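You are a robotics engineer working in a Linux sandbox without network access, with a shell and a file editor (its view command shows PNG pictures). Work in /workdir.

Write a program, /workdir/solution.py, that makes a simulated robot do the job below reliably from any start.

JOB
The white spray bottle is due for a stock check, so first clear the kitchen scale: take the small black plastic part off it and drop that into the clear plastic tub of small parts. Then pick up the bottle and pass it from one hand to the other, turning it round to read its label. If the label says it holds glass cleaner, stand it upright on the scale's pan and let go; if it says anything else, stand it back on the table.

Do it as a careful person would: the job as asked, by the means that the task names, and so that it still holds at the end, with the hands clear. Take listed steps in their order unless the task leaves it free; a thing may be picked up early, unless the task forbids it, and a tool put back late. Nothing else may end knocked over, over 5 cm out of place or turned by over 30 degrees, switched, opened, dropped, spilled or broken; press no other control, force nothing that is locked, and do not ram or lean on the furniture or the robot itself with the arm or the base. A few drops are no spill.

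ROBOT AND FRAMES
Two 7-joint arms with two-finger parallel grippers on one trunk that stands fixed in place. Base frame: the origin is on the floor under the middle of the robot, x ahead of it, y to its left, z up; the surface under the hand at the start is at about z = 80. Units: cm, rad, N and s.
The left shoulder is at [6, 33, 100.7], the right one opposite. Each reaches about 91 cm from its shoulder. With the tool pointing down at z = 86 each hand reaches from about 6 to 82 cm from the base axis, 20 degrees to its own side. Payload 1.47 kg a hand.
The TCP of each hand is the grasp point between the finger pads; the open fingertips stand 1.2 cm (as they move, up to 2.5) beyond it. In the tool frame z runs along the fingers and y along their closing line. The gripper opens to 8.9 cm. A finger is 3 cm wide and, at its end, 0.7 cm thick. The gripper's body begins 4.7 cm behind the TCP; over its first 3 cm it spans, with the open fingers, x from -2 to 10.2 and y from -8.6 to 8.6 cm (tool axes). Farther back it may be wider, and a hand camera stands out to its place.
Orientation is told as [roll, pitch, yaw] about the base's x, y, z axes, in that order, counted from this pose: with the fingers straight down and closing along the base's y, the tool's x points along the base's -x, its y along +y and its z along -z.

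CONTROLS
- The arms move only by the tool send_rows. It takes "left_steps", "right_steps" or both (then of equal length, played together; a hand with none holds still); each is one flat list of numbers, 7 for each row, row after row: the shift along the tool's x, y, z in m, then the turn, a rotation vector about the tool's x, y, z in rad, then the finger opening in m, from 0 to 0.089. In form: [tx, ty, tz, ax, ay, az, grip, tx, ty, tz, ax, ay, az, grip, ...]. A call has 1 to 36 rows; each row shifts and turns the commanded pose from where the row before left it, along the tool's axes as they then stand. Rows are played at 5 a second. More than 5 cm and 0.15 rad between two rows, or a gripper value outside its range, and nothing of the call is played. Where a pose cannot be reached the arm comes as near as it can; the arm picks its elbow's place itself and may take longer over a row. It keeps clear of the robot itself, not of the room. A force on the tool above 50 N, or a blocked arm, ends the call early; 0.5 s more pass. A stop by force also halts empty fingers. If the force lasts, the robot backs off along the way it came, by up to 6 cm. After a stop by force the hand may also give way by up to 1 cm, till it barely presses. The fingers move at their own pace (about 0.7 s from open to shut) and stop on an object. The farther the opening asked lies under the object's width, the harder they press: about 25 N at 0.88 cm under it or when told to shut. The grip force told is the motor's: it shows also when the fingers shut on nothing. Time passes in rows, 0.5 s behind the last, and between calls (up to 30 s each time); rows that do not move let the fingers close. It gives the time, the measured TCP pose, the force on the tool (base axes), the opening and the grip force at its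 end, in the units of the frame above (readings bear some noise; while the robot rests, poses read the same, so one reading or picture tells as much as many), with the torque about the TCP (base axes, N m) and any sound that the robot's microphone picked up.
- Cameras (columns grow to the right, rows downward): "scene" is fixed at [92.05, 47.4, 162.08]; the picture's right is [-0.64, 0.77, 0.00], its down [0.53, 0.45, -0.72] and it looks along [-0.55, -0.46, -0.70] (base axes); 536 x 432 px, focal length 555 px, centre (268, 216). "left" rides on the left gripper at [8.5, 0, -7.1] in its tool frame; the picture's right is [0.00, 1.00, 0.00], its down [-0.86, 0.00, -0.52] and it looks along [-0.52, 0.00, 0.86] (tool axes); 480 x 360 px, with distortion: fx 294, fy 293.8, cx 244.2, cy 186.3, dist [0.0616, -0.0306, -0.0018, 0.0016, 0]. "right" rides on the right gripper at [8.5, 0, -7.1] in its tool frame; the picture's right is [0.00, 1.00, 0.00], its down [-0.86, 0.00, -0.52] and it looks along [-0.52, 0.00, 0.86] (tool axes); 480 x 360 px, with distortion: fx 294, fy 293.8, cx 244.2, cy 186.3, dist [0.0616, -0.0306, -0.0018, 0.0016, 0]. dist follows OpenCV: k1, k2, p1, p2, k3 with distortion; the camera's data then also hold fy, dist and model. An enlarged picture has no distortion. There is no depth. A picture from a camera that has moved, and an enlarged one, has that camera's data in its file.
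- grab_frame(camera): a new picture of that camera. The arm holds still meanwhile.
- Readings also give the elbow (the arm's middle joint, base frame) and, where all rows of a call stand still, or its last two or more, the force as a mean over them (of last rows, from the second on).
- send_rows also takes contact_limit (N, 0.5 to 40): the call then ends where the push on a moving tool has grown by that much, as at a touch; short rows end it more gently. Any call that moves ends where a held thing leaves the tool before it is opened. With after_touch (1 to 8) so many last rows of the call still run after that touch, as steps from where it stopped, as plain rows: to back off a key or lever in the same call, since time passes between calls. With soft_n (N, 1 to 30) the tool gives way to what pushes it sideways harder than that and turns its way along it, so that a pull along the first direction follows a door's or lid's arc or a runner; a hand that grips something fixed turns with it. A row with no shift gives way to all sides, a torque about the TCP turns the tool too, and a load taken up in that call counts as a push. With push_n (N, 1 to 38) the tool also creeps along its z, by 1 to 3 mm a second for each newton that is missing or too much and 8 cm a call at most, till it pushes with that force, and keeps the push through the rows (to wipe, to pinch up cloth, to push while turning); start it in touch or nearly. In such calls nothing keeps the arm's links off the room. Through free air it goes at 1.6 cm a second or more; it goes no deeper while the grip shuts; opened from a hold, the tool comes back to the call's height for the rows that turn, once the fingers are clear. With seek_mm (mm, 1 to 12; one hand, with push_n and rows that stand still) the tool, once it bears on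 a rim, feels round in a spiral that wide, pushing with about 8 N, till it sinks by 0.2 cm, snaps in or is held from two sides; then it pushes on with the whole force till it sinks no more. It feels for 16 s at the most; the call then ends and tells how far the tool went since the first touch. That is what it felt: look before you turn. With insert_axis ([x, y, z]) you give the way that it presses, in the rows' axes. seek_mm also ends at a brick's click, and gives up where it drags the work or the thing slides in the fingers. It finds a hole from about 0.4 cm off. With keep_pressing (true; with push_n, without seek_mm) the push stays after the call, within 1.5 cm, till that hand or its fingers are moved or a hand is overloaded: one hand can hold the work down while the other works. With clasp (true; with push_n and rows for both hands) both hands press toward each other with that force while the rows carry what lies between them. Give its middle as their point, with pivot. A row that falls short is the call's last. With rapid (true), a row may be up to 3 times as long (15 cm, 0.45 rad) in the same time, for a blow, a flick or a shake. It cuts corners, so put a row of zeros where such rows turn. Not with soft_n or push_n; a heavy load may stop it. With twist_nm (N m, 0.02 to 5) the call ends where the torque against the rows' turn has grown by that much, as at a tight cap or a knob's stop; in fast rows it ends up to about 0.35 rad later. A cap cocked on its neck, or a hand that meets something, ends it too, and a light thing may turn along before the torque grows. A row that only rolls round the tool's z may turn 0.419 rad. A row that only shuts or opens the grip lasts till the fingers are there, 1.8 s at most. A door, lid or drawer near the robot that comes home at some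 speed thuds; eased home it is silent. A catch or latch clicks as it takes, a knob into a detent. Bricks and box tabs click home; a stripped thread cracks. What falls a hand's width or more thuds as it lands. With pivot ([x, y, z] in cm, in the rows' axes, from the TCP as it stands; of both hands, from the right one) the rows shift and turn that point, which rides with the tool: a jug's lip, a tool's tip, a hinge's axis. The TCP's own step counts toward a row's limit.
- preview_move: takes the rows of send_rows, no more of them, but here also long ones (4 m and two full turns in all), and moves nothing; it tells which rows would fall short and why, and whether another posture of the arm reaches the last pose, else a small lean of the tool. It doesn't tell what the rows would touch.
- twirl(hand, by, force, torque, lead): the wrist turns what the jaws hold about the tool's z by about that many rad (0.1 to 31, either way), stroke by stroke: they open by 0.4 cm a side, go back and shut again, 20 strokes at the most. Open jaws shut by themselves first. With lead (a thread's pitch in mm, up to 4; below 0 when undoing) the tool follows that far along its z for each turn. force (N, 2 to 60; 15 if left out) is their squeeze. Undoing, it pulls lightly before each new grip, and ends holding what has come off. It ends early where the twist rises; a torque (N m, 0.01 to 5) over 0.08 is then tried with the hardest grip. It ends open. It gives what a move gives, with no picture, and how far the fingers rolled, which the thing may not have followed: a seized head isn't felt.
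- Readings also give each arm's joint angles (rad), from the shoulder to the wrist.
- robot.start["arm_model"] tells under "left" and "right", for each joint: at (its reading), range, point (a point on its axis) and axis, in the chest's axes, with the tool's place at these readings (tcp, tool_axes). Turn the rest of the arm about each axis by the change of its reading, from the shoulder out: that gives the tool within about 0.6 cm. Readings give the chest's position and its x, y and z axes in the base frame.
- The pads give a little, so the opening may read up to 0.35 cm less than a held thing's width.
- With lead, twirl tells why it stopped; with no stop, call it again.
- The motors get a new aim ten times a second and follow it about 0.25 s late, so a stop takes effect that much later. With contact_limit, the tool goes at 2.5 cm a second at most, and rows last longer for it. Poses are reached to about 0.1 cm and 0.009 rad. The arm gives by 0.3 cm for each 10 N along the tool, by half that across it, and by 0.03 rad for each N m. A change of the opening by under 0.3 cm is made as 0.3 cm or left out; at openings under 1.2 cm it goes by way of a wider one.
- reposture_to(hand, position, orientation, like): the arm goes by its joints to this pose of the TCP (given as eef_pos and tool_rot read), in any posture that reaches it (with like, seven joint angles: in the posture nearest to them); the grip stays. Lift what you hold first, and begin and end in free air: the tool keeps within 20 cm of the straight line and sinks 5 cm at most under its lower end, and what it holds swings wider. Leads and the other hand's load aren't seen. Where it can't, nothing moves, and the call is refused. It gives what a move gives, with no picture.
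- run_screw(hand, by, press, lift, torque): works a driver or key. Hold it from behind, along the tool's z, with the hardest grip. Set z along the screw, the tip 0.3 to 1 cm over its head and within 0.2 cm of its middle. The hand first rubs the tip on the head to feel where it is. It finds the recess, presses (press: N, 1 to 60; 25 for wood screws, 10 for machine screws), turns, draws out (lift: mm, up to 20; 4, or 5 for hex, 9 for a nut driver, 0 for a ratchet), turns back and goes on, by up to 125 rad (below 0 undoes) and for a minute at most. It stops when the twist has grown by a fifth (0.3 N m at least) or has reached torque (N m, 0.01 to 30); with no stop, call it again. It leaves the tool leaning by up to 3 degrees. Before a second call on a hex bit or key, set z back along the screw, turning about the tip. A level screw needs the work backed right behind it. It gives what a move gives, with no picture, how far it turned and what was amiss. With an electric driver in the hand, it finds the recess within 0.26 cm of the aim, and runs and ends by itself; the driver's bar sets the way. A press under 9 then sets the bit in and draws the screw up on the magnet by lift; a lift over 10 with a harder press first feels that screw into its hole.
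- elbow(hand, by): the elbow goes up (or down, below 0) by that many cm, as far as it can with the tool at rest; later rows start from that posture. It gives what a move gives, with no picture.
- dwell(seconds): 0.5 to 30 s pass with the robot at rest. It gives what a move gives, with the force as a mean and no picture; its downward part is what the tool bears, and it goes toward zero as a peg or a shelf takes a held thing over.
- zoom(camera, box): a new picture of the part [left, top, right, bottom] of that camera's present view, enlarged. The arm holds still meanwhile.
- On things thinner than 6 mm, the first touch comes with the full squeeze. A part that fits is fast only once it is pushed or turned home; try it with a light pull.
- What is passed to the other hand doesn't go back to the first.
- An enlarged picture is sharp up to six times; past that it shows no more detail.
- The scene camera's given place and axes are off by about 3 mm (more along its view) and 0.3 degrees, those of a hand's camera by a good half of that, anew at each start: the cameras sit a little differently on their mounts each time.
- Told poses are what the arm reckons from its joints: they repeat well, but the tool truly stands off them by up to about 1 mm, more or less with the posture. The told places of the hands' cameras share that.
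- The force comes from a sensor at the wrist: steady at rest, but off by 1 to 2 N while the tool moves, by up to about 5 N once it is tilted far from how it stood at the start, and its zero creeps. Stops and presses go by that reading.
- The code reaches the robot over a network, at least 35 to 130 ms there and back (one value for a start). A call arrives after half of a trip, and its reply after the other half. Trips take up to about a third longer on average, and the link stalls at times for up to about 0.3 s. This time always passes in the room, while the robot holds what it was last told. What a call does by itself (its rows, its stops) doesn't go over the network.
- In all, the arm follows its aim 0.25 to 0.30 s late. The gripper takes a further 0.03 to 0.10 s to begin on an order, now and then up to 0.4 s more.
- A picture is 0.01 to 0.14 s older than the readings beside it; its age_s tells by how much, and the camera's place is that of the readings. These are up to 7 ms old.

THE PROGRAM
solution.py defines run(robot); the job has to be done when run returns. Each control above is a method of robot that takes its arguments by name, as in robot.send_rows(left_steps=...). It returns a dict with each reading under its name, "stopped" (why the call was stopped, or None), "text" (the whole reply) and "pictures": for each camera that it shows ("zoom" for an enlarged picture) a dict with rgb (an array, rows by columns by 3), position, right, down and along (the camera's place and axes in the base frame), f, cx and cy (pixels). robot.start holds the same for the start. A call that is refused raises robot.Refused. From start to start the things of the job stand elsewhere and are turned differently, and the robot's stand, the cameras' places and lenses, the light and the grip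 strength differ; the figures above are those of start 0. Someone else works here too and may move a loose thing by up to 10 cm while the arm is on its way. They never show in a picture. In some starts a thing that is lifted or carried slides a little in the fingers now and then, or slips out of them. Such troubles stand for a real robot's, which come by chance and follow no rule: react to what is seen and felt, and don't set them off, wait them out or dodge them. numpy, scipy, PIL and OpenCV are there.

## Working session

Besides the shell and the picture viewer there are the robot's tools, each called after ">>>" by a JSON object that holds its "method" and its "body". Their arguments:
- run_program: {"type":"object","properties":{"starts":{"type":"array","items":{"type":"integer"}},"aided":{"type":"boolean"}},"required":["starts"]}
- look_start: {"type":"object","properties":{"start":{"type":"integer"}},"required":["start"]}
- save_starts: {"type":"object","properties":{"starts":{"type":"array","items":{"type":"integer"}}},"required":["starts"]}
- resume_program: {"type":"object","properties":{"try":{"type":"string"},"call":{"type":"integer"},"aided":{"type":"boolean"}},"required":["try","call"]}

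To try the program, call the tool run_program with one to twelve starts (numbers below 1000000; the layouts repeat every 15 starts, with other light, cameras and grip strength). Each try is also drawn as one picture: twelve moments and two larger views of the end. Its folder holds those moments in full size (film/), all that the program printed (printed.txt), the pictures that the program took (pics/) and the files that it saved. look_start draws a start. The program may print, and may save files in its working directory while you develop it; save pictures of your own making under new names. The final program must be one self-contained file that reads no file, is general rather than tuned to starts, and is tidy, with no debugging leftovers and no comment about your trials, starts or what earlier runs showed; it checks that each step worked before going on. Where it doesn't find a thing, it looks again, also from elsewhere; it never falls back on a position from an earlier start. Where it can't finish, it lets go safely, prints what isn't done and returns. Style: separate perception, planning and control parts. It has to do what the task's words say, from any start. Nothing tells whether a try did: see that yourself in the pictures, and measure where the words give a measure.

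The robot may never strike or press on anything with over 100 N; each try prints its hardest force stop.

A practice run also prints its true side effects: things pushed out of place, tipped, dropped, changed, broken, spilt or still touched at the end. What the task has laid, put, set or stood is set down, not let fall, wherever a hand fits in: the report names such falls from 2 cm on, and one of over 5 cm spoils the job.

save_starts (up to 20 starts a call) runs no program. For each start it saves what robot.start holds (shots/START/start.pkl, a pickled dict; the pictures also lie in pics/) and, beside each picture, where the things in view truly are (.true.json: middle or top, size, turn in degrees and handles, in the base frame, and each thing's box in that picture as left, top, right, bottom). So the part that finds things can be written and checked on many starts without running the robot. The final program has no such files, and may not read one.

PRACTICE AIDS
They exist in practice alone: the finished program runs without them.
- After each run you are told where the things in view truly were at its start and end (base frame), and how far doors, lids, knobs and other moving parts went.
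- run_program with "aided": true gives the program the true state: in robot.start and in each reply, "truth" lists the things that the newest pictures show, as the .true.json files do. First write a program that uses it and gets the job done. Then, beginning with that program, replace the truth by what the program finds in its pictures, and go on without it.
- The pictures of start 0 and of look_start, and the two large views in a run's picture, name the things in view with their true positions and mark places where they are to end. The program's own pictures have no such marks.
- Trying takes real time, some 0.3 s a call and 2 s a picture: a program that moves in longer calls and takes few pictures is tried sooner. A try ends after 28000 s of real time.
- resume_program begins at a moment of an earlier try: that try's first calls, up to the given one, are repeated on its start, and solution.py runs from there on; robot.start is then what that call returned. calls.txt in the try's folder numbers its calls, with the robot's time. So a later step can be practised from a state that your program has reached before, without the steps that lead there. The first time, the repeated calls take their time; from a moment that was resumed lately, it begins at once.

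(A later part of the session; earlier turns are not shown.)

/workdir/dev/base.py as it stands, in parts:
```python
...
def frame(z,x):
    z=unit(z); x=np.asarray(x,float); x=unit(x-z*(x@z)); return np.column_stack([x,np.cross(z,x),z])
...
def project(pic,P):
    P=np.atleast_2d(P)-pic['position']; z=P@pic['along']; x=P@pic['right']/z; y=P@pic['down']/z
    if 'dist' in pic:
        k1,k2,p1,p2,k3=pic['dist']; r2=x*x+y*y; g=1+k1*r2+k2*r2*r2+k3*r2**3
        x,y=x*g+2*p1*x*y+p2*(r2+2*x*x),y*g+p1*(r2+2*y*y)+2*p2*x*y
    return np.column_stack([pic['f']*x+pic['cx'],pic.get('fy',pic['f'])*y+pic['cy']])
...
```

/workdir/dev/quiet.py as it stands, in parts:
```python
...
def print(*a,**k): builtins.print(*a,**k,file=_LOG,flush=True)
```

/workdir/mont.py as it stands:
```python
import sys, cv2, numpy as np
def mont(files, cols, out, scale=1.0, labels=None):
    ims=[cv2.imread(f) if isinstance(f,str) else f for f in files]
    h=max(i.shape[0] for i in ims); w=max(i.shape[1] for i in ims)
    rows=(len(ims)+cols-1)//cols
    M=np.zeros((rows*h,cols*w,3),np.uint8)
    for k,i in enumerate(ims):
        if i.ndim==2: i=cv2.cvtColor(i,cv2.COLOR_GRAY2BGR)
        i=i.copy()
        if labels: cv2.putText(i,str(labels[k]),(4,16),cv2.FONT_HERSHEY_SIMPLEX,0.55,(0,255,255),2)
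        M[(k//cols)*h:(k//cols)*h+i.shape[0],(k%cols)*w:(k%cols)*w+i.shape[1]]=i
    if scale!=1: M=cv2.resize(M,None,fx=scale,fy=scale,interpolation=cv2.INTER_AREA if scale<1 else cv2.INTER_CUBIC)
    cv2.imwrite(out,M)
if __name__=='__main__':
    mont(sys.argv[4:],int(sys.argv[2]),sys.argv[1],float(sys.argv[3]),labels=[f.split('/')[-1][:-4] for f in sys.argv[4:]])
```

View /workdir/view/a.png

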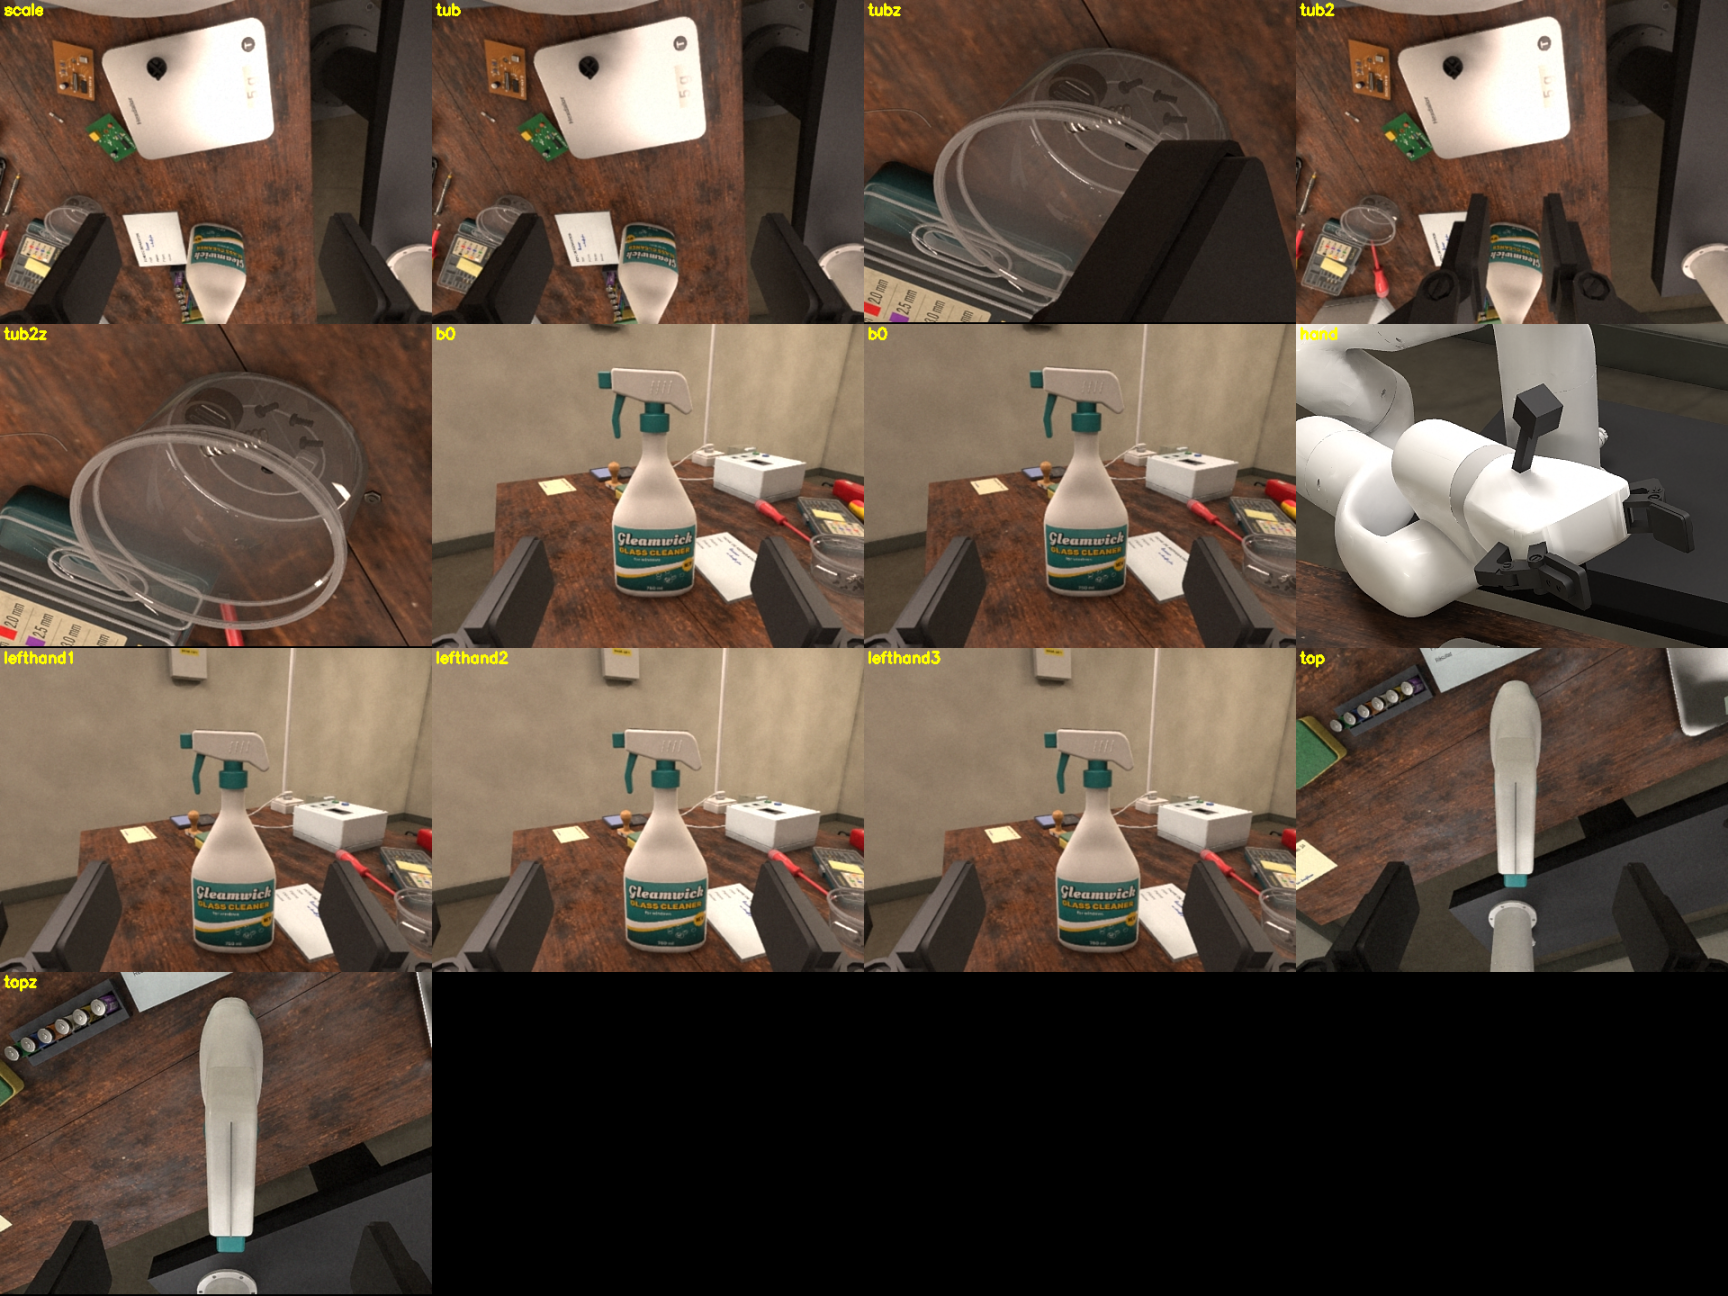

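```bash
cd /workdir/dev; cat > meas.py <<'E'
from base import *
S=pickle.load(open('../runs/006_start11/shots.pkl','rb'))
def rect(pic,o,eu,ev,ur,vr,k):
    U,V=np.meshgrid(np.arange(*ur,1/k),np.arange(vr[1],vr[0],-1/k))
    P=o+U[...,None]*eu+V[...,None]*ev; uv=project(pic,P.reshape(-1,3)).reshape(*U.shape,2).astype(np.float32)
    im=cv2.remap(pic['rgb'][...,::-1],uv[...,0]-0.5,uv[...,1]-0.5,cv2.INTER_CUBIC); return im
def grid(im,ur,vr,k):
    for u in range(int(np.ceil(ur[0])),int(ur[1])+1):
        x=int((u-ur[0])*k); im[::4,min(x,im.shape[1]-1)]=(0,0,255); cv2.putText(im,str(u),(x,12),0,0.4,(0,255,255),1)
    for v in range(int(np.ceil(vr[0])),int(vr[1])+1):
        y=int((vr[1]-v)*k); im[min(y,im.shape[0]-1),::4]=(0,0,255); cv2.putText(im,str(v),(0,y),0,0.4,(0,255,255),1)
    return im
yaw=np.radians(-28+180); u=np.array([np.cos(yaw),np.sin(yaw),0]); o=np.array([50.4,8.6,80]); k=40
ur=(-7,7);vr=(-2,28)
out=rect([s for s in S if s['tag']=='b0z'][0]['pic'],o,u,np.array([0,0,1]),ur,vr,k)
for t in ('b0z-9','b0z0','b0z9'):
    im=rect([s for s in S if s['tag']==t][0]['pic'],o,u,np.array([0,0,1]),ur,vr,k); m=cv2.erode((im.sum(2)>0).astype(np.uint8),np.ones((7,7)))>0; out[m]=im[m]
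S2=pickle.load(open('../runs/003_start4/shots.pkl','rb'))
yaw=np.radians(-112+180); u=np.array([np.cos(yaw),np.sin(yaw),0]); v=np.cross([0,0,1],u); o=np.array([47.6,6.8,80])-u*0.8
o2=rect([s for s in S2 if s['tag']=='b1z'][0]['pic'],o,v,np.array([0,0,1]),(-4,4),vr,k)
cv2.imwrite('../view/a.png',np.hstack([grid(out,ur,vr,k),grid(o2,(-4,4),vr,k)]))
print([s for s in S if s['tag']=='b0z'][0]['pic']['position'])
E
python3 meas.py
```

```text
[ 36.22 -17.85 104.37]
```

View /workdir/view/a.png

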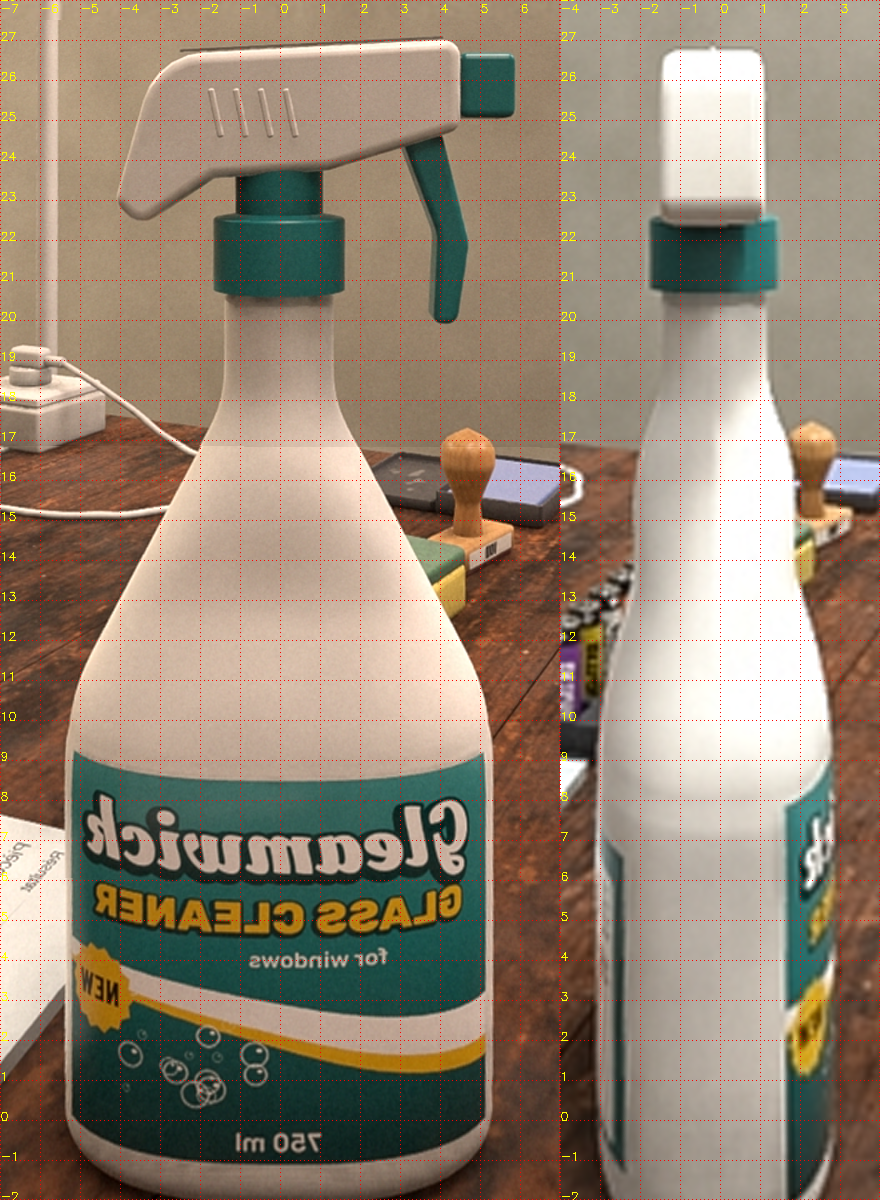

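>>> {"method": "save_starts", "body": {"starts": [15,16,17,18,19,20,21,22,23,24,25,26,27,28,29,30,31,32,33,34]}}

```text
shots/15: start.pkl, pics/000_scene.true.json, pics/000_right.true.json, pics/000_left.true.json
shots/16: start.pkl, pics/000_scene.true.json, pics/000_right.true.json, pics/000_left.true.json
shots/17: start.pkl, pics/000_scene.true.json, pics/000_right.true.json, pics/000_left.true.json
shots/18: start.pkl, pics/000_scene.true.json, pics/000_right.true.json, pics/000_left.true.json
shots/19: start.pkl, pics/000_scene.true.json, pics/000_right.true.json, pics/000_left.true.json
shots/20: start.pkl, pics/000_scene.true.json, pics/000_right.true.json, pics/000_left.true.json
shots/21: start.pkl, pics/000_scene.true.json, pics/000_right.true.json, pics/000_left.true.json
shots/22: start.pkl, pics/000_scene.true.json, pics/000_right.true.json, pics/000_left.true.json
shots/23: start.pkl, pics/000_scene.true.json, pics/000_right.true.json, pics/000_left.true.json
shots/24: start.pkl, pics/000_scene.true.json, pics/000_right.true.json, pics/000_left.true.json
shots/25: start.pkl, pics/000_scene.true.json, pics/000_right.true.json, pics/000_left.true.json
shots/26: start.pkl, pics/000_scene.true.json, pics/000_right.true.json, pics/000_left.true.json
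shots/27: start.pkl, pics/000_scene.true.json, pics/000_right.true.json, pics/000_left.true.json
shots/28: start.pkl, pics/000_scene.true.json, pics/000_right.true.json, pics/000_left.true.json
shots/29: start.pkl, pics/000_scene.true.json, pics/000_right.true.json, pics/000_left.true.json
shots/30: start.pkl, pics/000_scene.true.json, pics/000_right.true.json, pics/000_left.true.json
shots/31: start.pkl, pics/000_scene.true.json, pics/000_right.true.json, pics/000_left.true.json
shots/32: start.pkl, pics/000_scene.true.json, pics/000_right.true.json, pics/000_left.true.json
shots/33: start.pkl, pics/000_scene.true.json, pics/000_right.true.json, pics/000_left.true.json
shots/34: start.pkl, pics/000_scene.true.json, pics/000_right.true.json, pics/000_left.true.json
```

>>> {"method": "save_starts", "body": {"starts": [35,36,37,38,39,40,41,42,43,44,45,46,47,48,49,50,51,52,53,54]}}

```text
shots/35: start.pkl, pics/000_scene.true.json, pics/000_right.true.json, pics/000_left.true.json
shots/36: start.pkl, pics/000_scene.true.json, pics/000_right.true.json, pics/000_left.true.json
shots/37: start.pkl, pics/000_scene.true.json, pics/000_right.true.json, pics/000_left.true.json
shots/38: start.pkl, pics/000_scene.true.json, pics/000_right.true.json, pics/000_left.true.json
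shots/39: start.pkl, pics/000_scene.true.json, pics/000_right.true.json, pics/000_left.true.json
shots/40: start.pkl, pics/000_scene.true.json, pics/000_right.true.json, pics/000_left.true.json
shots/41: start.pkl, pics/000_scene.true.json, pics/000_right.true.json, pics/000_left.true.json
shots/42: start.pkl, pics/000_scene.true.json, pics/000_right.true.json, pics/000_left.true.json
shots/43: start.pkl, pics/000_scene.true.json, pics/000_right.true.json, pics/000_left.true.json
shots/44: start.pkl, pics/000_scene.true.json, pics/000_right.true.json, pics/000_left.true.json
shots/45: start.pkl, pics/000_scene.true.json, pics/000_right.true.json, pics/000_left.true.json
shots/46: start.pkl, pics/000_scene.true.json, pics/000_right.true.json, pics/000_left.true.json
shots/47: start.pkl, pics/000_scene.true.json, pics/000_right.true.json, pics/000_left.true.json
shots/48: start.pkl, pics/000_scene.true.json, pics/000_right.true.json, pics/000_left.true.json
shots/49: start.pkl, pics/000_scene.true.json, pics/000_right.true.json, pics/000_left.true.json
shots/50: start.pkl, pics/000_scene.true.json, pics/000_right.true.json, pics/000_left.true.json
shots/51: start.pkl, pics/000_scene.true.json, pics/000_right.true.json, pics/000_left.true.json
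shots/52: start.pkl, pics/000_scene.true.json, pics/000_right.true.json, pics/000_left.true.json
shots/53: start.pkl, pics/000_scene.true.json, pics/000_right.true.json, pics/000_left.true.json
shots/54: start.pkl, pics/000_scene.true.json, pics/000_right.true.json, pics/000_left.true.json
```

```bash
cd /workdir/dev; cat > meas2.py <<'E'
from base import *
import sys; sys.path.insert(0,'..')
from mont import mont
def rect(pic,c,h,z,k):
    Y,X=np.meshgrid(np.arange(c[1]+h,c[1]-h,-1/k),np.arange(c[0]+h,c[0]-h,-1/k))
    P=np.stack([X,Y,np.full_like(X,z)],-1); uv=project(pic,P.reshape(-1,3)).reshape(*X.shape,2).astype(np.float32)
    return cv2.remap(pic['rgb'][...,::-1],uv[...,0]-0.5,uv[...,1]-0.5,cv2.INTER_CUBIC)
S=pickle.load(open('../runs/006_start11/shots.pkl','rb'))
g=lambda t:[s for s in S if s['tag']==t][0]['pic']
S2=pickle.load(open('../runs/003_start4/shots.pkl','rb'))
g2=lambda t:[s for s in S2 if s['tag']==t][0]['pic']
ims=[rect(g('scalez'),(48,-20),12,81.8,20),rect(g('tub2z'),(74.2,-2.7),6,84.7,40),rect(g('tub2z'),(74.2,-2.7),6,80.3,40),rect(g2('tubz'),(74.2,2.3),6,84.7,40),rect(g2('tubz'),(74.2,2.3),6,80.3,40),rect(g2('partz'),(52.8,-20.2),3,83.2,80)]
for im,k in zip(ims,(20,40,40,40,40,80)):
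    for i in range(0,480,k): im[i,::4]=(0,0,255); im[::4,i]=(0,0,255)
    im[240,::2]=(0,255,255); im[::2,240]=(0,255,255)
mont(ims,3,'../view/a.png')
E
python3 meas2.py
```

```text
(no output)
```

View /workdir/view/a.png

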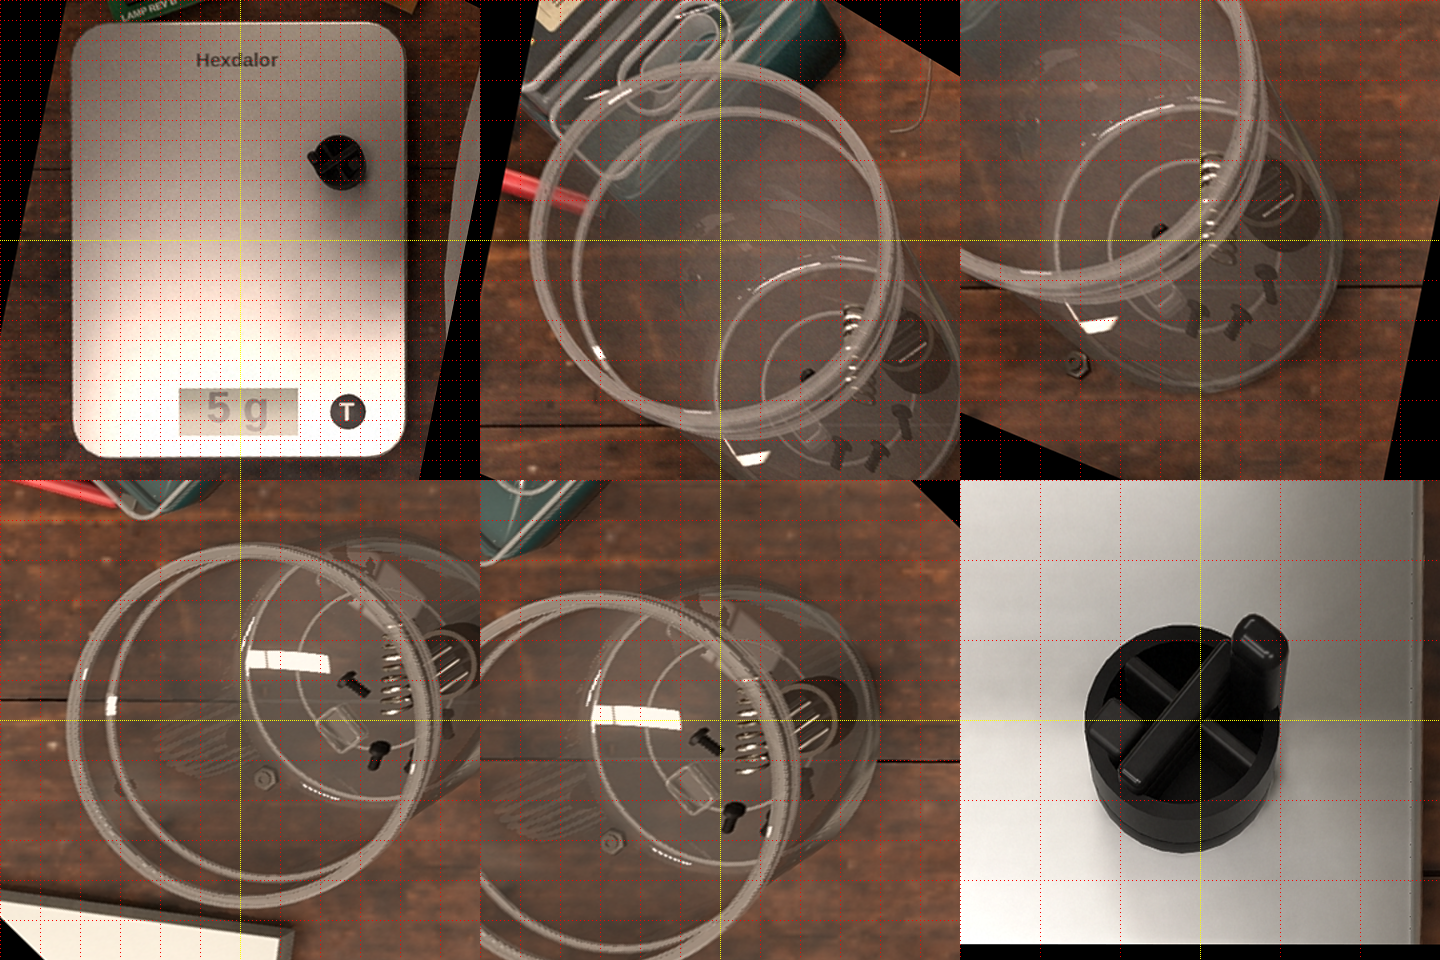

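```bash
mkdir -p /workdir/src; cd /workdir/src; cat > a_head.py <<'E'
"""Stock check of a spray bottle with a two-armed robot.

The right hand clears the black part off the scale into the tub. The left hand
lifts the bottle by its head and turns it before the right hand's camera, which
reads the label. The right hand takes the bottle over by its body and stands it
on the scale (glass cleaner) or back on the table (anything else).

Parts: geometry, perception, planning, control, and the job itself.
Lengths are in cm, angles in rad, forces in N; places are in the base frame.
"""
import itertools
from collections import namedtuple

import cv2
import numpy as np
from scipy import ndimage
from scipy.spatial.transform import Rotation

# Sizes of the things.
TABLE_Z = 80.0
SCALE_HALF = (10.85, 8.35)      # from the display's end to the far end, and across
SCALE_CORNER = 2.0
SCALE_Z = TABLE_Z + 1.8
PAN_OFFSET = 1.8                # the pan's middle lies this far beyond the scale's
BUTTON = (-8.6, -5.45)          # the tare button and the display on the scale's top
DISPLAY = (-8.6, 0.0)
PART_RADIUS = 1.2
PART_HEIGHT = 1.3
TUB_RADIUS = 4.45
TUB_FLOOR_RADIUS = 3.4
TUB_Z = TABLE_Z + 4.7
BOTTLE_HEIGHT = 27.0
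HEAD_WIDTH = 2.4
BODY_WIDTH = 5.6
WANTED_PRODUCT = "GLASS CLEANER"

# The stretch of table that is searched: x from, x to, y from, y to.
WORK_AREA = (22.0, 96.0, -50.0, 50.0)


class Failure(Exception):
    """The job cannot be carried on."""


# ======================================================================
# Geometry
# ======================================================================

UP = np.array([0.0, 0.0, 1.0])
TOOL_DOWN = np.diag([-1.0, 1.0, -1.0])


def wrap(angle):
    return (angle + np.pi) % (2 * np.pi) - np.pi


def heading(angle):
    """The level unit vector at this angle from the base's x."""
    return np.array([np.cos(angle), np.sin(angle), 0.0])


def bearing(vector):
    return np.arctan2(vector[1], vector[0])


def turn(rotation_vector):
    return cv2.Rodrigues(np.asarray(rotation_vector, float))[0]


def turn_vector(matrix):
    return Rotation.from_matrix(matrix).as_rotvec()


def at_height(place, z):
    return np.array([place[0], place[1], z])


def flat_distance(a, b):
    return float(np.hypot(a[0] - b[0], a[1] - b[1]))


class Frame(namedtuple("Frame", "origin axes")):
    """A place and three axes (the columns of a matrix)."""

    @classmethod
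    def level(cls, origin, yaw):
        return cls(np.asarray(origin, float), turn(UP * yaw))

    @property
    def yaw(self):
        return bearing(self.axes[:, 0])

    @property
    def tilt(self):
        return float(np.arccos(np.clip(self.axes[2, 2], -1.0, 1.0)))

    def place(self, local):
        return self.origin + np.asarray(local, float) @ self.axes.T

    def local(self, points):
        return (np.asarray(points, float) - self.origin) @ self.axes

    def carry(self, inner):
        """Where a frame that is given in this one lies."""
        return Frame(self.place(inner.origin), self.axes @ inner.axes)

    def relative(self, outer):
        """Another frame, told in this one."""
        return Frame(self.local(outer.origin), self.axes.T @ outer.axes)

    def inverse(self):
        return Frame(-self.origin @ self.axes, self.axes.T)


def climb(score, start, steps, halvings):
    """Pattern search for the highest score near start."""
    best = np.array(start, float)
    top = score(best)
    steps = np.array(steps, float)
    for _ in range(halvings + 1):
        for _ in range(12):
            before = best
            for move in np.diag(steps):
                for trial in (best + move, best - move):
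                    value = score(trial)
                    if value > top:
                        best, top = trial, value
                        break
            if best is before:
                break
            onward = 2 * best - before
            value = score(onward)
            if value > top:
                best, top = onward, value
        steps = steps / 2
    return best, top

E
cat > b_percep.py <<'E'

# ======================================================================
# Perception: pictures
# ======================================================================

def blur(image, sigma):
    return cv2.GaussianBlur(image, (0, 0), sigma)


def lightness(rgb):
    """Log of the weakest channel: high on white and grey, low on wood and black."""
    return np.log(rgb.min(axis=-1) + 12.0)


def tealness(rgb):
    """Near 1 on the bottle's blue-green plastic, 0 on most else."""
    red, green, blue = np.moveaxis(rgb, -1, 0)
    excess = np.minimum(green, blue) - red - 0.4 * np.abs(green - blue)
    return np.clip(excess / (0.22 * (green + blue) + 8.0) * 2.0 - 0.15, 0.0, 1.0)


class View:
    """A picture with the data of its camera."""

    def __init__(self, picture):
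        self.rgb = np.asarray(picture["rgb"], np.float32)
        axes = np.column_stack([picture["right"], picture["down"], picture["along"]])
        self.camera = Frame(np.asarray(picture["position"], float), axes)
        self.focal = np.array([picture["f"], picture.get("fy", picture["f"])], float)
        self.centre = np.array([picture["cx"], picture["cy"]], float) - 0.5
        self.distortion = picture.get("dist")
        self.size = np.array(self.rgb.shape[1::-1])

    def project(self, points):
        """Pixels of points; those behind or far beside the camera land far outside."""
        local = self.camera.local(points)
        depth = np.maximum(local[..., 2], 1e-3)
        x, y = np.clip(local[..., 0] / depth, -9, 9), np.clip(local[..., 1] / depth, -9, 9)
        if self.distortion is not None:
            k1, k2, p1, p2, k3 = self.distortion
            r2 = np.minimum(x * x + y * y, 1.5)
            gain = 1 + r2 * (k1 + r2 * (k2 + r2 * k3))
            x, y = (x * gain + 2 * p1 * x * y + p2 * (r2 + 2 * x * x),
                    y * gain + 2 * p2 * x * y + p1 * (r2 + 2 * y * y))
        return np.stack([x, y], axis=-1) * self.focal + self.centre

    def sees(self, points, margin=1):
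        pixels = self.project(points)
        return np.all((pixels >= margin) & (pixels <= self.size - 1 - margin), axis=-1)

    def sample(self, image, points):
        """Values of an image of this view at a 2-D array of points."""
        pixels = self.project(points).astype(np.float32)
        return cv2.remap(image, pixels, None, cv2.INTER_LINEAR, borderMode=cv2.BORDER_REPLICATE)

    def pixels_per_cm(self, place):
        return self.focal[0] / max(self.camera.local(place)[2], 1.0)

    def box_round(self, points):
        """The part of the picture that holds these points: left, top, right, bottom."""
        pixels = self.project(points).reshape(-1, 2)
        low = np.clip(np.floor(pixels.min(axis=0)), 0, self.size)
        high = np.clip(np.ceil(pixels.max(axis=0)) + 1, 0, self.size)
        return [int(v) for v in (*low, *high)]

    def top_view(self, grid):
        """The colours that the camera sees at a grid's points, and where it sees them."""
        shrink = self.pixels_per_cm(grid.middle) / grid.density
        rgb = blur(self.rgb, 0.45 * shrink) if shrink > 1.2 else self.rgb
        return self.sample(rgb, grid.points), self.sees(grid.points)


class Grid:
    """Evenly spaced points of a level plane; rows go along x, columns along y."""

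    def __init__(self, area, z, density):
        x, y = np.meshgrid(np.arange(area[0], area[1], 1 / density),
                           np.arange(area[2], area[3], 1 / density), indexing="ij")
        self.points = np.stack([x, y, np.full_like(x, z)], axis=-1)
        self.middle = self.points.mean(axis=(0, 1))
        self.density = density

    def peaks(self, score, apart, count):
        """The best places of a score map with their scores, some way apart."""
        score = score.copy()
        found = []
        for _ in range(count):
            index = np.unravel_index(np.argmax(score), score.shape)
            found.append((self.points[index], float(score[index]), index))
            score[np.linalg.norm(self.points - self.points[index], axis=-1) < apart] = -np.inf
        return found


def area_round(place, reach):
    return (place[0] - reach, place[0] + reach, place[1] - reach, place[1] + reach)


def circle(radius, count):
    angles = np.linspace(0, 2 * np.pi, count, endpoint=False)
    return radius * np.column_stack([np.cos(angles), np.sin(angles), np.zeros(count)])


def disc(radius):
    """A round averaging kernel; the radius is in pixels."""
    span = np.arange(-int(radius) - 1, int(radius) + 2)
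    weight = np.clip(radius + 0.5 - np.hypot(*np.meshgrid(span, span)), 0, 1)
    return (weight / weight.sum()).astype(np.float32)


# ======================================================================
# Perception: the scale
# ======================================================================

def scale_outline():
    """Points round the scale's top and their outward normals, in its own frame."""
    long, wide = SCALE_HALF[0] - SCALE_CORNER, SCALE_HALF[1] - SCALE_CORNER
    anchors, normals = [], []
    for sign in (-1, 1):
        for t in np.arange(-long, long, 0.5):
            anchors.append((t, sign * wide, 0))
            normals.append((0, sign, 0))
        for t in np.arange(-wide, wide, 0.5):
            anchors.append((sign * long, t, 0))
            normals.append((sign, 0, 0))
    for normal in circle(1.0, 24):
        anchors.append((np.copysign(long, normal[0]), np.copysign(wide, normal[1]), 0))
        normals.append(normal)
    normals = np.array(normals, float)
    return np.array(anchors) + SCALE_CORNER * normals, normals


SCALE_EDGE, SCALE_NORMALS = scale_outline()


def scale_support(view, light, scale, reach):
    """For each point of the outline, how clearly it is lighter inside than outside."""
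    sides = scale.place([SCALE_EDGE - reach * SCALE_NORMALS, SCALE_EDGE + reach * SCALE_NORMALS])
    inside, outside = view.sample(light, sides)
    return np.tanh((inside - outside) / 0.35) * view.sees(sides).all(axis=0)


def scale_guesses(views, area):
    """Places and turns at which the pictures' edges fit the scale's outline."""
    grid = Grid(area, SCALE_Z, 2.0)
    slopes = np.zeros((2, *grid.points.shape[:2]), np.float32)
    for view in views:
        rgb, seen = view.top_view(grid)
        slope = np.array(np.gradient(blur(lightness(rgb), 1.0)))
        slopes += slope / (np.hypot(*slope) + 0.08) * ndimage.binary_erosion(seen, iterations=2)
    half = int(np.hypot(*SCALE_HALF) * grid.density) + 1
    yaws = np.radians(np.arange(0, 180, 5))
    scores = []
    for yaw in yaws:
        rotation = turn(UP * yaw)
        cells = np.rint(SCALE_EDGE @ rotation.T * grid.density).astype(int)[:, :2] + half
        score = 0
        for slope, normal in zip(slopes, (SCALE_NORMALS @ rotation.T).T):
            kernel = np.zeros((2 * half + 1, 2 * half + 1), np.float32)
            np.add.at(kernel, tuple(cells.T), -normal)
            score = score + cv2.filter2D(slope, -1, kernel, borderType=cv2.BORDER_CONSTANT)
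        scores.append(score)
    scores = np.array(scores)
    return [(place, yaws[np.argmax(scores[:, i, j])])
            for place, _, (i, j) in grid.peaks(scores.max(axis=0), 4.0, 3)]


def button_darkness(views, scale):
    """How much darker than its surroundings the place of the tare button is."""
    rings = scale.place(np.array([circle(0.6, 16), circle(1.5, 16)]) + (*BUTTON, 0.0))
    total = 0.0
    for view in views:
        if view.sees(rings).all():
            inner, outer = np.median(view.sample(lightness(view.rgb), rings), axis=1)
            total += min(outer - inner, 0.5)
    return total


def find_scale(views, near=None):
    """The frame of the scale's top, x pointing away from its display; or None."""
    area = WORK_AREA if near is None else area_round(near.origin, 26.0)
    lights = [blur(lightness(view.rgb), 0.7) for view in views]

    def supports(state, reach):
        scale = Frame.level(at_height(state, SCALE_Z), state[2])
        return np.array([scale_support(v, l, scale, reach) for v, l in zip(views, lights)])

    fits = []
    for place, yaw in scale_guesses(views, area):
        state = (place[0], place[1], yaw)
        for reach in (0.8, 0.3):
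            state, top = climb(lambda s: supports(s, reach).sum(), state, (0.4, 0.4, 0.03), 2)
        fits.append((top, state))
    state = max(fits, key=lambda fit: fit[0])[1]
    if np.mean(supports(state, 0.5).max(axis=0) > 0.4) < 0.6:
        return None
    ways = [Frame.level(at_height(state, SCALE_Z), state[2] + flip) for flip in (0, np.pi)]
    if near is not None:
        return max(ways, key=lambda way: np.cos(way.yaw - near.yaw))
    return max(ways, key=lambda way: button_darkness(views, way))


def pan_middle(scale):
    return scale.place((PAN_OFFSET, 0.0, 0.0))


def on_scale(scale, points, margin=0.0):
    local = np.abs(scale.local(points))
    return (local[..., 0] < SCALE_HALF[0] + margin) & (local[..., 1] < SCALE_HALF[1] + margin)


# ======================================================================
# Perception: the black part
# ======================================================================

def black_spots(view, grid):
    """Map of how much a spot of the part's size is darker than nearly all round it."""
    rgb, seen = view.top_view(grid)
    level = np.log(rgb.max(axis=-1) + 12.0)
    inside = cv2.filter2D(level, -1, disc(0.8 * grid.density))
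    smooth = blur(level, 0.2 * grid.density)
    offsets = circle(2.0 * grid.density, 16)[:, :2]
    around = [ndimage.shift(smooth, offset, order=0, mode="nearest") for offset in offsets]
    whole = ndimage.binary_erosion(seen, iterations=int(1.3 * grid.density))
    return (np.sort(around, axis=0)[3] - inside) * whole


def centre_part(view, guess):
    """The part's exact place: its outline is fitted to the dark spot near the guess."""
    grid = Grid(area_round(guess, 3.5), guess[2], 10.0)
    level = blur(np.log(view.top_view(grid)[0].max(axis=-1) + 12.0), 1.0)
    slant = (guess - view.camera.origin)[:2] / (view.camera.origin[2] - guess[2])
    normals = circle(1.0, 32)[:, :2]
    edge = normals * PART_RADIUS + np.sign(normals @ slant)[:, None] * slant * PART_HEIGHT / 2
    corner = grid.points[0, 0, :2]

    def contrast(place):
        inner, outer = (ndimage.map_coordinates(
            level, ((place + edge + reach * normals - corner) * grid.density).T, order=1, mode="nearest")
            for reach in (-0.25, 0.25))
        return np.mean(np.tanh((outer - inner) / 0.8))

    place, _ = climb(contrast, guess[:2], (0.2, 0.2), 2)
    return at_height(place, guess[2])


def find_part_on_scale(views, scale):
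    """The middle of the black part if it lies on the scale, else None."""
    grid = Grid(area_round(scale.origin, 16.0), SCALE_Z + PART_HEIGHT / 2, 5.0)
    maps = np.array([black_spots(view, grid) for view in views])
    local = scale.local(grid.points)[..., :2]
    allowed = on_scale(scale, grid.points) & (np.linalg.norm(local - BUTTON, axis=-1) > 1.9)
    place, score, index = grid.peaks(np.clip(maps, 0, 1.5).sum(axis=0) * allowed, 3.0, 1)[0]
    if score < 0.55:
        return None
    return centre_part(views[int(np.argmax(maps[:, index[0], index[1]]))], place)


def find_fallen_part(view, earlier_views, near, reach):
    """A black spot of the part's size on the table that earlier pictures do not show."""
    grid = Grid(area_round(near, reach), TABLE_Z + PART_HEIGHT / 2 + 0.2, 5.0)
    before = np.max([black_spots(earlier, grid) for earlier in earlier_views], axis=0)
    before = ndimage.maximum_filter(np.maximum(before, 0), int(2.4 * grid.density))
    place, score, _ = grid.peaks(black_spots(view, grid) - before, 3.0, 1)[0]
    return centre_part(view, place) if score > 0.3 else None


# ======================================================================
# Perception: the tub
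# ======================================================================

def rim_scores(view, grid):
    """Map of how well a thin light ring of the tub's size lies round each point."""
    rgb, seen = view.top_view(grid)
    light = blur(lightness(rgb), 0.08 * grid.density)
    light[~seen] = np.nan
    pad = int((TUB_RADIUS + 1) * grid.density)
    padded = np.pad(light, pad, constant_values=np.nan)

    def shifted(offset):
        i, j = np.rint(offset[:2] * grid.density).astype(int) + pad
        return padded[i:i + light.shape[0], j:j + light.shape[1]]

    directions = circle(1.0, 48)
    total = np.zeros_like(light)
    for direction in directions:
        inner, on, outer = (shifted(direction * (TUB_RADIUS + d)) for d in (-0.45, 0.0, 0.45))
        ridge = np.minimum(on - outer, 2 * (on - inner) + 0.05)
        total += np.nan_to_num(np.clip(ridge / 0.2, 0, 1))
    return total / len(directions)


def find_tub(views, near=None):
    """The middle of the tub's rim, or None."""
    grid = Grid(WORK_AREA, TUB_Z, 6.0) if near is None else Grid(area_round(near, 17.0), TUB_Z, 8.0)
    maps = np.array([rim_scores(view, grid) for view in views])
    slack = int(0.9 * grid.density) | 1
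    agreed = sum(ndimage.maximum_filter(m, slack) for m in maps) + 0.3 * maps.sum(axis=0)
    place, _, (i, j) = grid.peaks(agreed, 3.0, 1)[0]
    best = max(ndimage.maximum_filter(m, slack)[i, j] for m in maps)
    return place if best > 0.45 else None

E
cat > ../dev/t1.py <<'E'
import sys,json,pickle,time,glob
exec(open('/workdir/src/a_head.py').read()); exec(open('/workdir/src/b_percep.py').read())
np.set_printoptions(precision=2,suppress=True,linewidth=200)
def load(i):
    s=pickle.load(open(f'/workdir/shots/{i}/start.pkl','rb')); T={}
    for c in ['scene','left','right']:
        for t in json.load(open(f'/workdir/shots/{i}/pics/000_{c}.true.json'))['things']: T[t['name']]=t
    return s,{c:View(p) for c,p in s['pictures'].items()},T
N=sorted(int(p.split('/')[-1]) for p in glob.glob('/workdir/shots/*'))
if __name__=='__main__':
  for i in N:
    s,V,T=load(i); vs=list(V.values()); t0=time.time()
    sc=find_scale(vs); t1=time.time(); out=f'{i} '
    if sc is None: print(i,'NO SCALE'); continue
    out+=f"scale {sc.origin[:2]-T['kitchen scale']['centre'][:2]} {np.degrees(wrap(sc.yaw)):.1f} "
    p=find_part_on_scale(vs,sc); t2=time.time()
    out+=f"part {None if p is None else p[:2]-T['swivel housing']['centre'][:2]} "
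    p=find_tub(vs); t3=time.time()
    out+=f"tub {None if p is None else p[:2]-T['plastic tub']['centre'][:2]} "
    g=Grid(WORK_AREA,TUB_Z,6.0); tc=T['plastic tub']['centre']; near=np.hypot(g.points[...,0]-tc[0],g.points[...,1]-tc[1])<1.6
    for v in vs:
        m=rim_scores(v,g); out+=f'{m[near].max():.2f}/{m[~near].max():.2f} '
    print(out)
  print(t1-t0,t2-t1,t3-t2)
E
python3 ../dev/t1.py
```

```text
0 scale [-0.1  0.3] 0.4 part [0.6  0.25] tub [-0.2  -0.13] 0.92/0.36 0.90/0.35 0.73/0.30 
1 scale [-0.1  0. ] 0.4 part [-0.1 -0.1] tub [-0.03 -0.13] 0.99/0.33 0.22/0.41 0.92/0.38 
2 scale [-0.2  0.2] 0.4 part [-0.3   0.05] tub [-0.2  0.2] 0.92/0.34 0.31/0.30 0.86/0.30 
3 scale [1.  0.1] 0.0 part [-0.05 -0.05] tub [0.97 0.7 ] 0.97/0.51 0.49/0.28 0.49/0.34 
4 scale [0. 0.] 0.0 part [0.3 0.1] tub [-0.2  -0.13] 0.99/0.37 0.12/0.30 0.21/0.32 
5 scale [-0.1  0.4] 0.0 part [ 0.05 -0.  ] tub [0.13 0.2 ] 0.95/0.44 0.85/0.41 0.71/0.28 
6 scale [0.  0.3] -0.4 part [-0.15 -0.1 ] tub [-0.2   0.03] 0.79/0.36 0.37/0.30 0.61/0.30 
7 scale [0.6 0.2] 0.0 part [-0.15 -0.05] tub [-0.37  0.03] 0.98/0.42 0.42/0.42 0.83/0.37 
8 scale [-0.1  0.2] 0.0 part [-0.5  0.2] tub [-0.2   0.03] 0.97/0.30 0.75/0.34 0.75/0.29 
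9 scale [-0.3  0.3] 0.0 part [-0.1   0.25] tub [-0.2  0.2] 0.80/0.35 0.55/0.27 0.78/0.28 
10 scale [-0.1  0.1] 0.4 part [-0.1   0.25] tub [-0.03  0.03] 1.00/0.36 0.71/0.25 0.72/0.31 
11 scale [0.1 0.3] 0.0 part [0.6 0. ] tub [-0.03  0.2 ] 0.91/0.35 0.59/0.36 0.74/0.35 
12 scale [ 0.3 -0.1] 0.0 part [ 0.05 -0.05] tub [-0.03 -0.13] 0.89/0.39 0.09/0.22 0.91/0.33 
13 scale [0.1 0.1] 0.0 part [0.2 0.3] tub [0.13 0.2 ] 0.98/0.36 0.49/0.33 0.37/0.32 
14 scale [0.  0.3] 0.0 part [0.1  0.15] tub [-0.03  0.2 ] 0.90/0.38 0.67/0.38 0.72/0.29 
15 scale [1.  0.2] 0.0 part [-0.1  -0.05] tub [-0.2  0.2] 0.93/0.40 0.55/0.33 0.71/0.28 
16 scale [-0.2 -0.2] 0.0 part [-0.05 -0.05] tub [0.13 0.03] 0.95/0.37 0.40/0.28 0.92/0.34 
17 scale [0.3 0.3] 0.0 part [ 0. -0.] tub [0.3 0.2] 1.00/0.45 0.32/0.28 0.74/0.35 
18 scale [-0.1  0.3] 0.0 part [ 0.2 -0. ] tub [-0.2   0.53] 0.86/0.39 0.27/0.40 0.49/0.31 
19 scale [0.1 0.2] 0.0 part [0.45 0.2 ] tub [0.13 0.37] 0.87/0.36 0.50/0.32 0.16/0.36 
20 scale [-0.4  0.3] 0.0 part [-0.2   0.05] tub [-0.37  0.2 ] 0.92/0.39 0.39/0.29 0.71/0.31 
21 scale [ 0.  -0.4] 0.4 part [-0.05 -0.95] tub [-0.03 -0.47] 0.98/0.39 0.27/0.31 0.88/0.35 
22 scale [0.4 0.2] 0.0 part [-0.  -0.1] tub [0.13 0.2 ] 0.96/0.49 0.44/0.33 0.72/0.31 
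23 scale [0.  0.3] 0.0 part [-0.05  0.2 ] tub [-0.2  0.2] 0.95/0.34 0.87/0.46 0.38/0.26 
24 scale [0.  0.3] 1.3 part [0.   0.45] tub [0.13 0.2 ] 0.98/0.41 0.74/0.30 0.76/0.32 
25 scale [0.1 0.2] -0.4 part [0.1 0.2] tub [0.3 0.2] 0.95/0.36 0.57/0.25 0.88/0.34 
26 scale [-0.   0.2] 0.0 part [0.15 0.2 ] tub [0.13 0.2 ] 0.98/0.39 0.89/0.35 0.78/0.33 
27 scale [0.1 0.4] 0.0 part [0.25 0.05] tub [-0.37  0.53] 0.90/0.37 0.10/0.31 0.87/0.33 
28 scale [0.1 0.2] 0.0 part [0.  0.2] tub [ 0.47 -0.3 ] 0.98/0.37 0.39/0.30 0.45/0.35 
29 scale [-0.2  0.1] 0.4 part [ 0.1 -0.3] tub [-0.2   0.03] 0.90/0.33 0.61/0.32 0.84/0.31 
30 scale [ 0.1 -0.1] 0.0 part [-0.05 -0.05] tub [-0.03 -0.13] 0.88/0.38 0.49/0.28 0.85/0.33 
31 scale [ 0.2 -0.1] 0.0 part [ 0.65 -0.15] tub [ 0.3  -0.13] 0.98/0.35 0.44/0.39 0.83/0.32 
32 scale [-0.1 -0. ] 0.0 part [ 0.2 -0. ] tub [-0.37 -0.13] 0.94/0.40 0.07/0.22 0.77/0.37 
33 scale [-0.4 -0.2] 0.0 part [-0.   0.1] tub [-0.53 -0.47] 0.89/0.41 0.46/0.32 0.06/0.26 
34 scale [-0.3 -0.1] 0.0 part [ 0.05 -0.05] tub [-0.2   0.03] 0.87/0.38 0.35/0.26 0.52/0.33 
35 scale [-0.2  0. ] -0.4 part [-0.35 -0.  ] tub [-0.03  0.03] 0.98/0.37 0.73/0.31 0.86/0.35 
36 scale [0. 0.] 0.0 part [-0.1 -0. ] tub [-0.03  0.03] 1.00/0.41 0.37/0.33 0.86/0.38 
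37 scale [-0.1 -0.4] 0.0 part [ 0.15 -0.15] tub [-0.2  -0.13] 0.88/0.35 0.39/0.30 0.83/0.36 
38 scale [-0.2  0.4] 0.0 part [ 0.   -0.25] tub [-0.2  0.2] 0.90/0.39 0.64/0.32 0.68/0.37 
39 scale [-0.2  0.2] 0.0 part [0.3 0.3] tub [-0.03  0.2 ] 0.96/0.36 0.09/0.26 0.83/0.38 
40 scale [-0.2  0.5] -0.4 part [-0.   0.2] tub [-0.37  0.2 ] 1.00/0.34 0.33/0.29 0.39/0.30 
41 scale [0. 0.] 0.0 part [-0.05  0.1 ] tub [-0.03 -0.13] 0.94/0.41 0.91/0.37 0.89/0.29 
42 scale [ 0.1 -0. ] 0.0 part [-0.05 -0.25] tub [-0.03 -0.13] 0.84/0.33 0.67/0.26 0.88/0.35 
43 scale [-0.2  0.1] 0.0 part [0.2  0.15] tub [-0.2  -0.13] 0.95/0.35 0.34/0.34 0.46/0.29 
44 scale [-0.1  0.3] 0.4 part [0.25 0.35] tub [-0.53  0.03] 0.95/0.40 0.53/0.28 0.80/0.28 
45 scale [0.  0.1] 0.0 part [ 0.15 -0.  ] tub [0.13 0.03] 0.96/0.37 0.90/0.33 0.89/0.34 
46 scale [-0.5  0.3] 0.0 part [-0.15  0.35] tub [-0.37  0.03] 0.97/0.45 0.40/0.28 0.73/0.32 
47 scale [ 0.  -0.1] -0.4 part [ 0.15 -0.3 ] tub [ 0.3 -0.3] 0.92/0.40 0.52/0.33 0.95/0.38 
48 scale [0.  0.1] 0.0 part [-0.1   0.25] tub [0.13 0.2 ] 0.93/0.34 0.11/0.26 0.55/0.36 
49 scale [-0.1 -0.1] -0.4 part [ 0.   -0.05] tub [ 0.13 -0.13] 0.97/0.35 0.49/0.31 0.50/0.34 
50 scale [-0.1  0. ] 0.0 part [-0.2 -0.2] tub [-0.03  0.03] 0.94/0.35 0.45/0.32 0.72/0.32 
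51 scale [-0.1  0.5] 0.4 part [0.05 0.1 ] tub [-0.37  0.37] 0.91/0.46 0.35/0.26 0.84/0.37 
52 scale [-0.1  0.1] 0.0 part [-0.2  -0.35] tub [-0.2   0.03] 0.93/0.40 0.55/0.28 0.88/0.35 
53 scale [-0.1  0.1] 0.0 part [ 0.05 -0.15] tub [-0.2   0.03] 0.96/0.37 0.64/0.40 0.78/0.33 
54 scale [0.  0.1] 0.4 part [-0.05  0.  ] tub [-0.03  0.53] 0.97/0.43 0.45/0.25 0.77/0.33 
0.268399715423584 0.03670978546142578 0.3969714641571045
```

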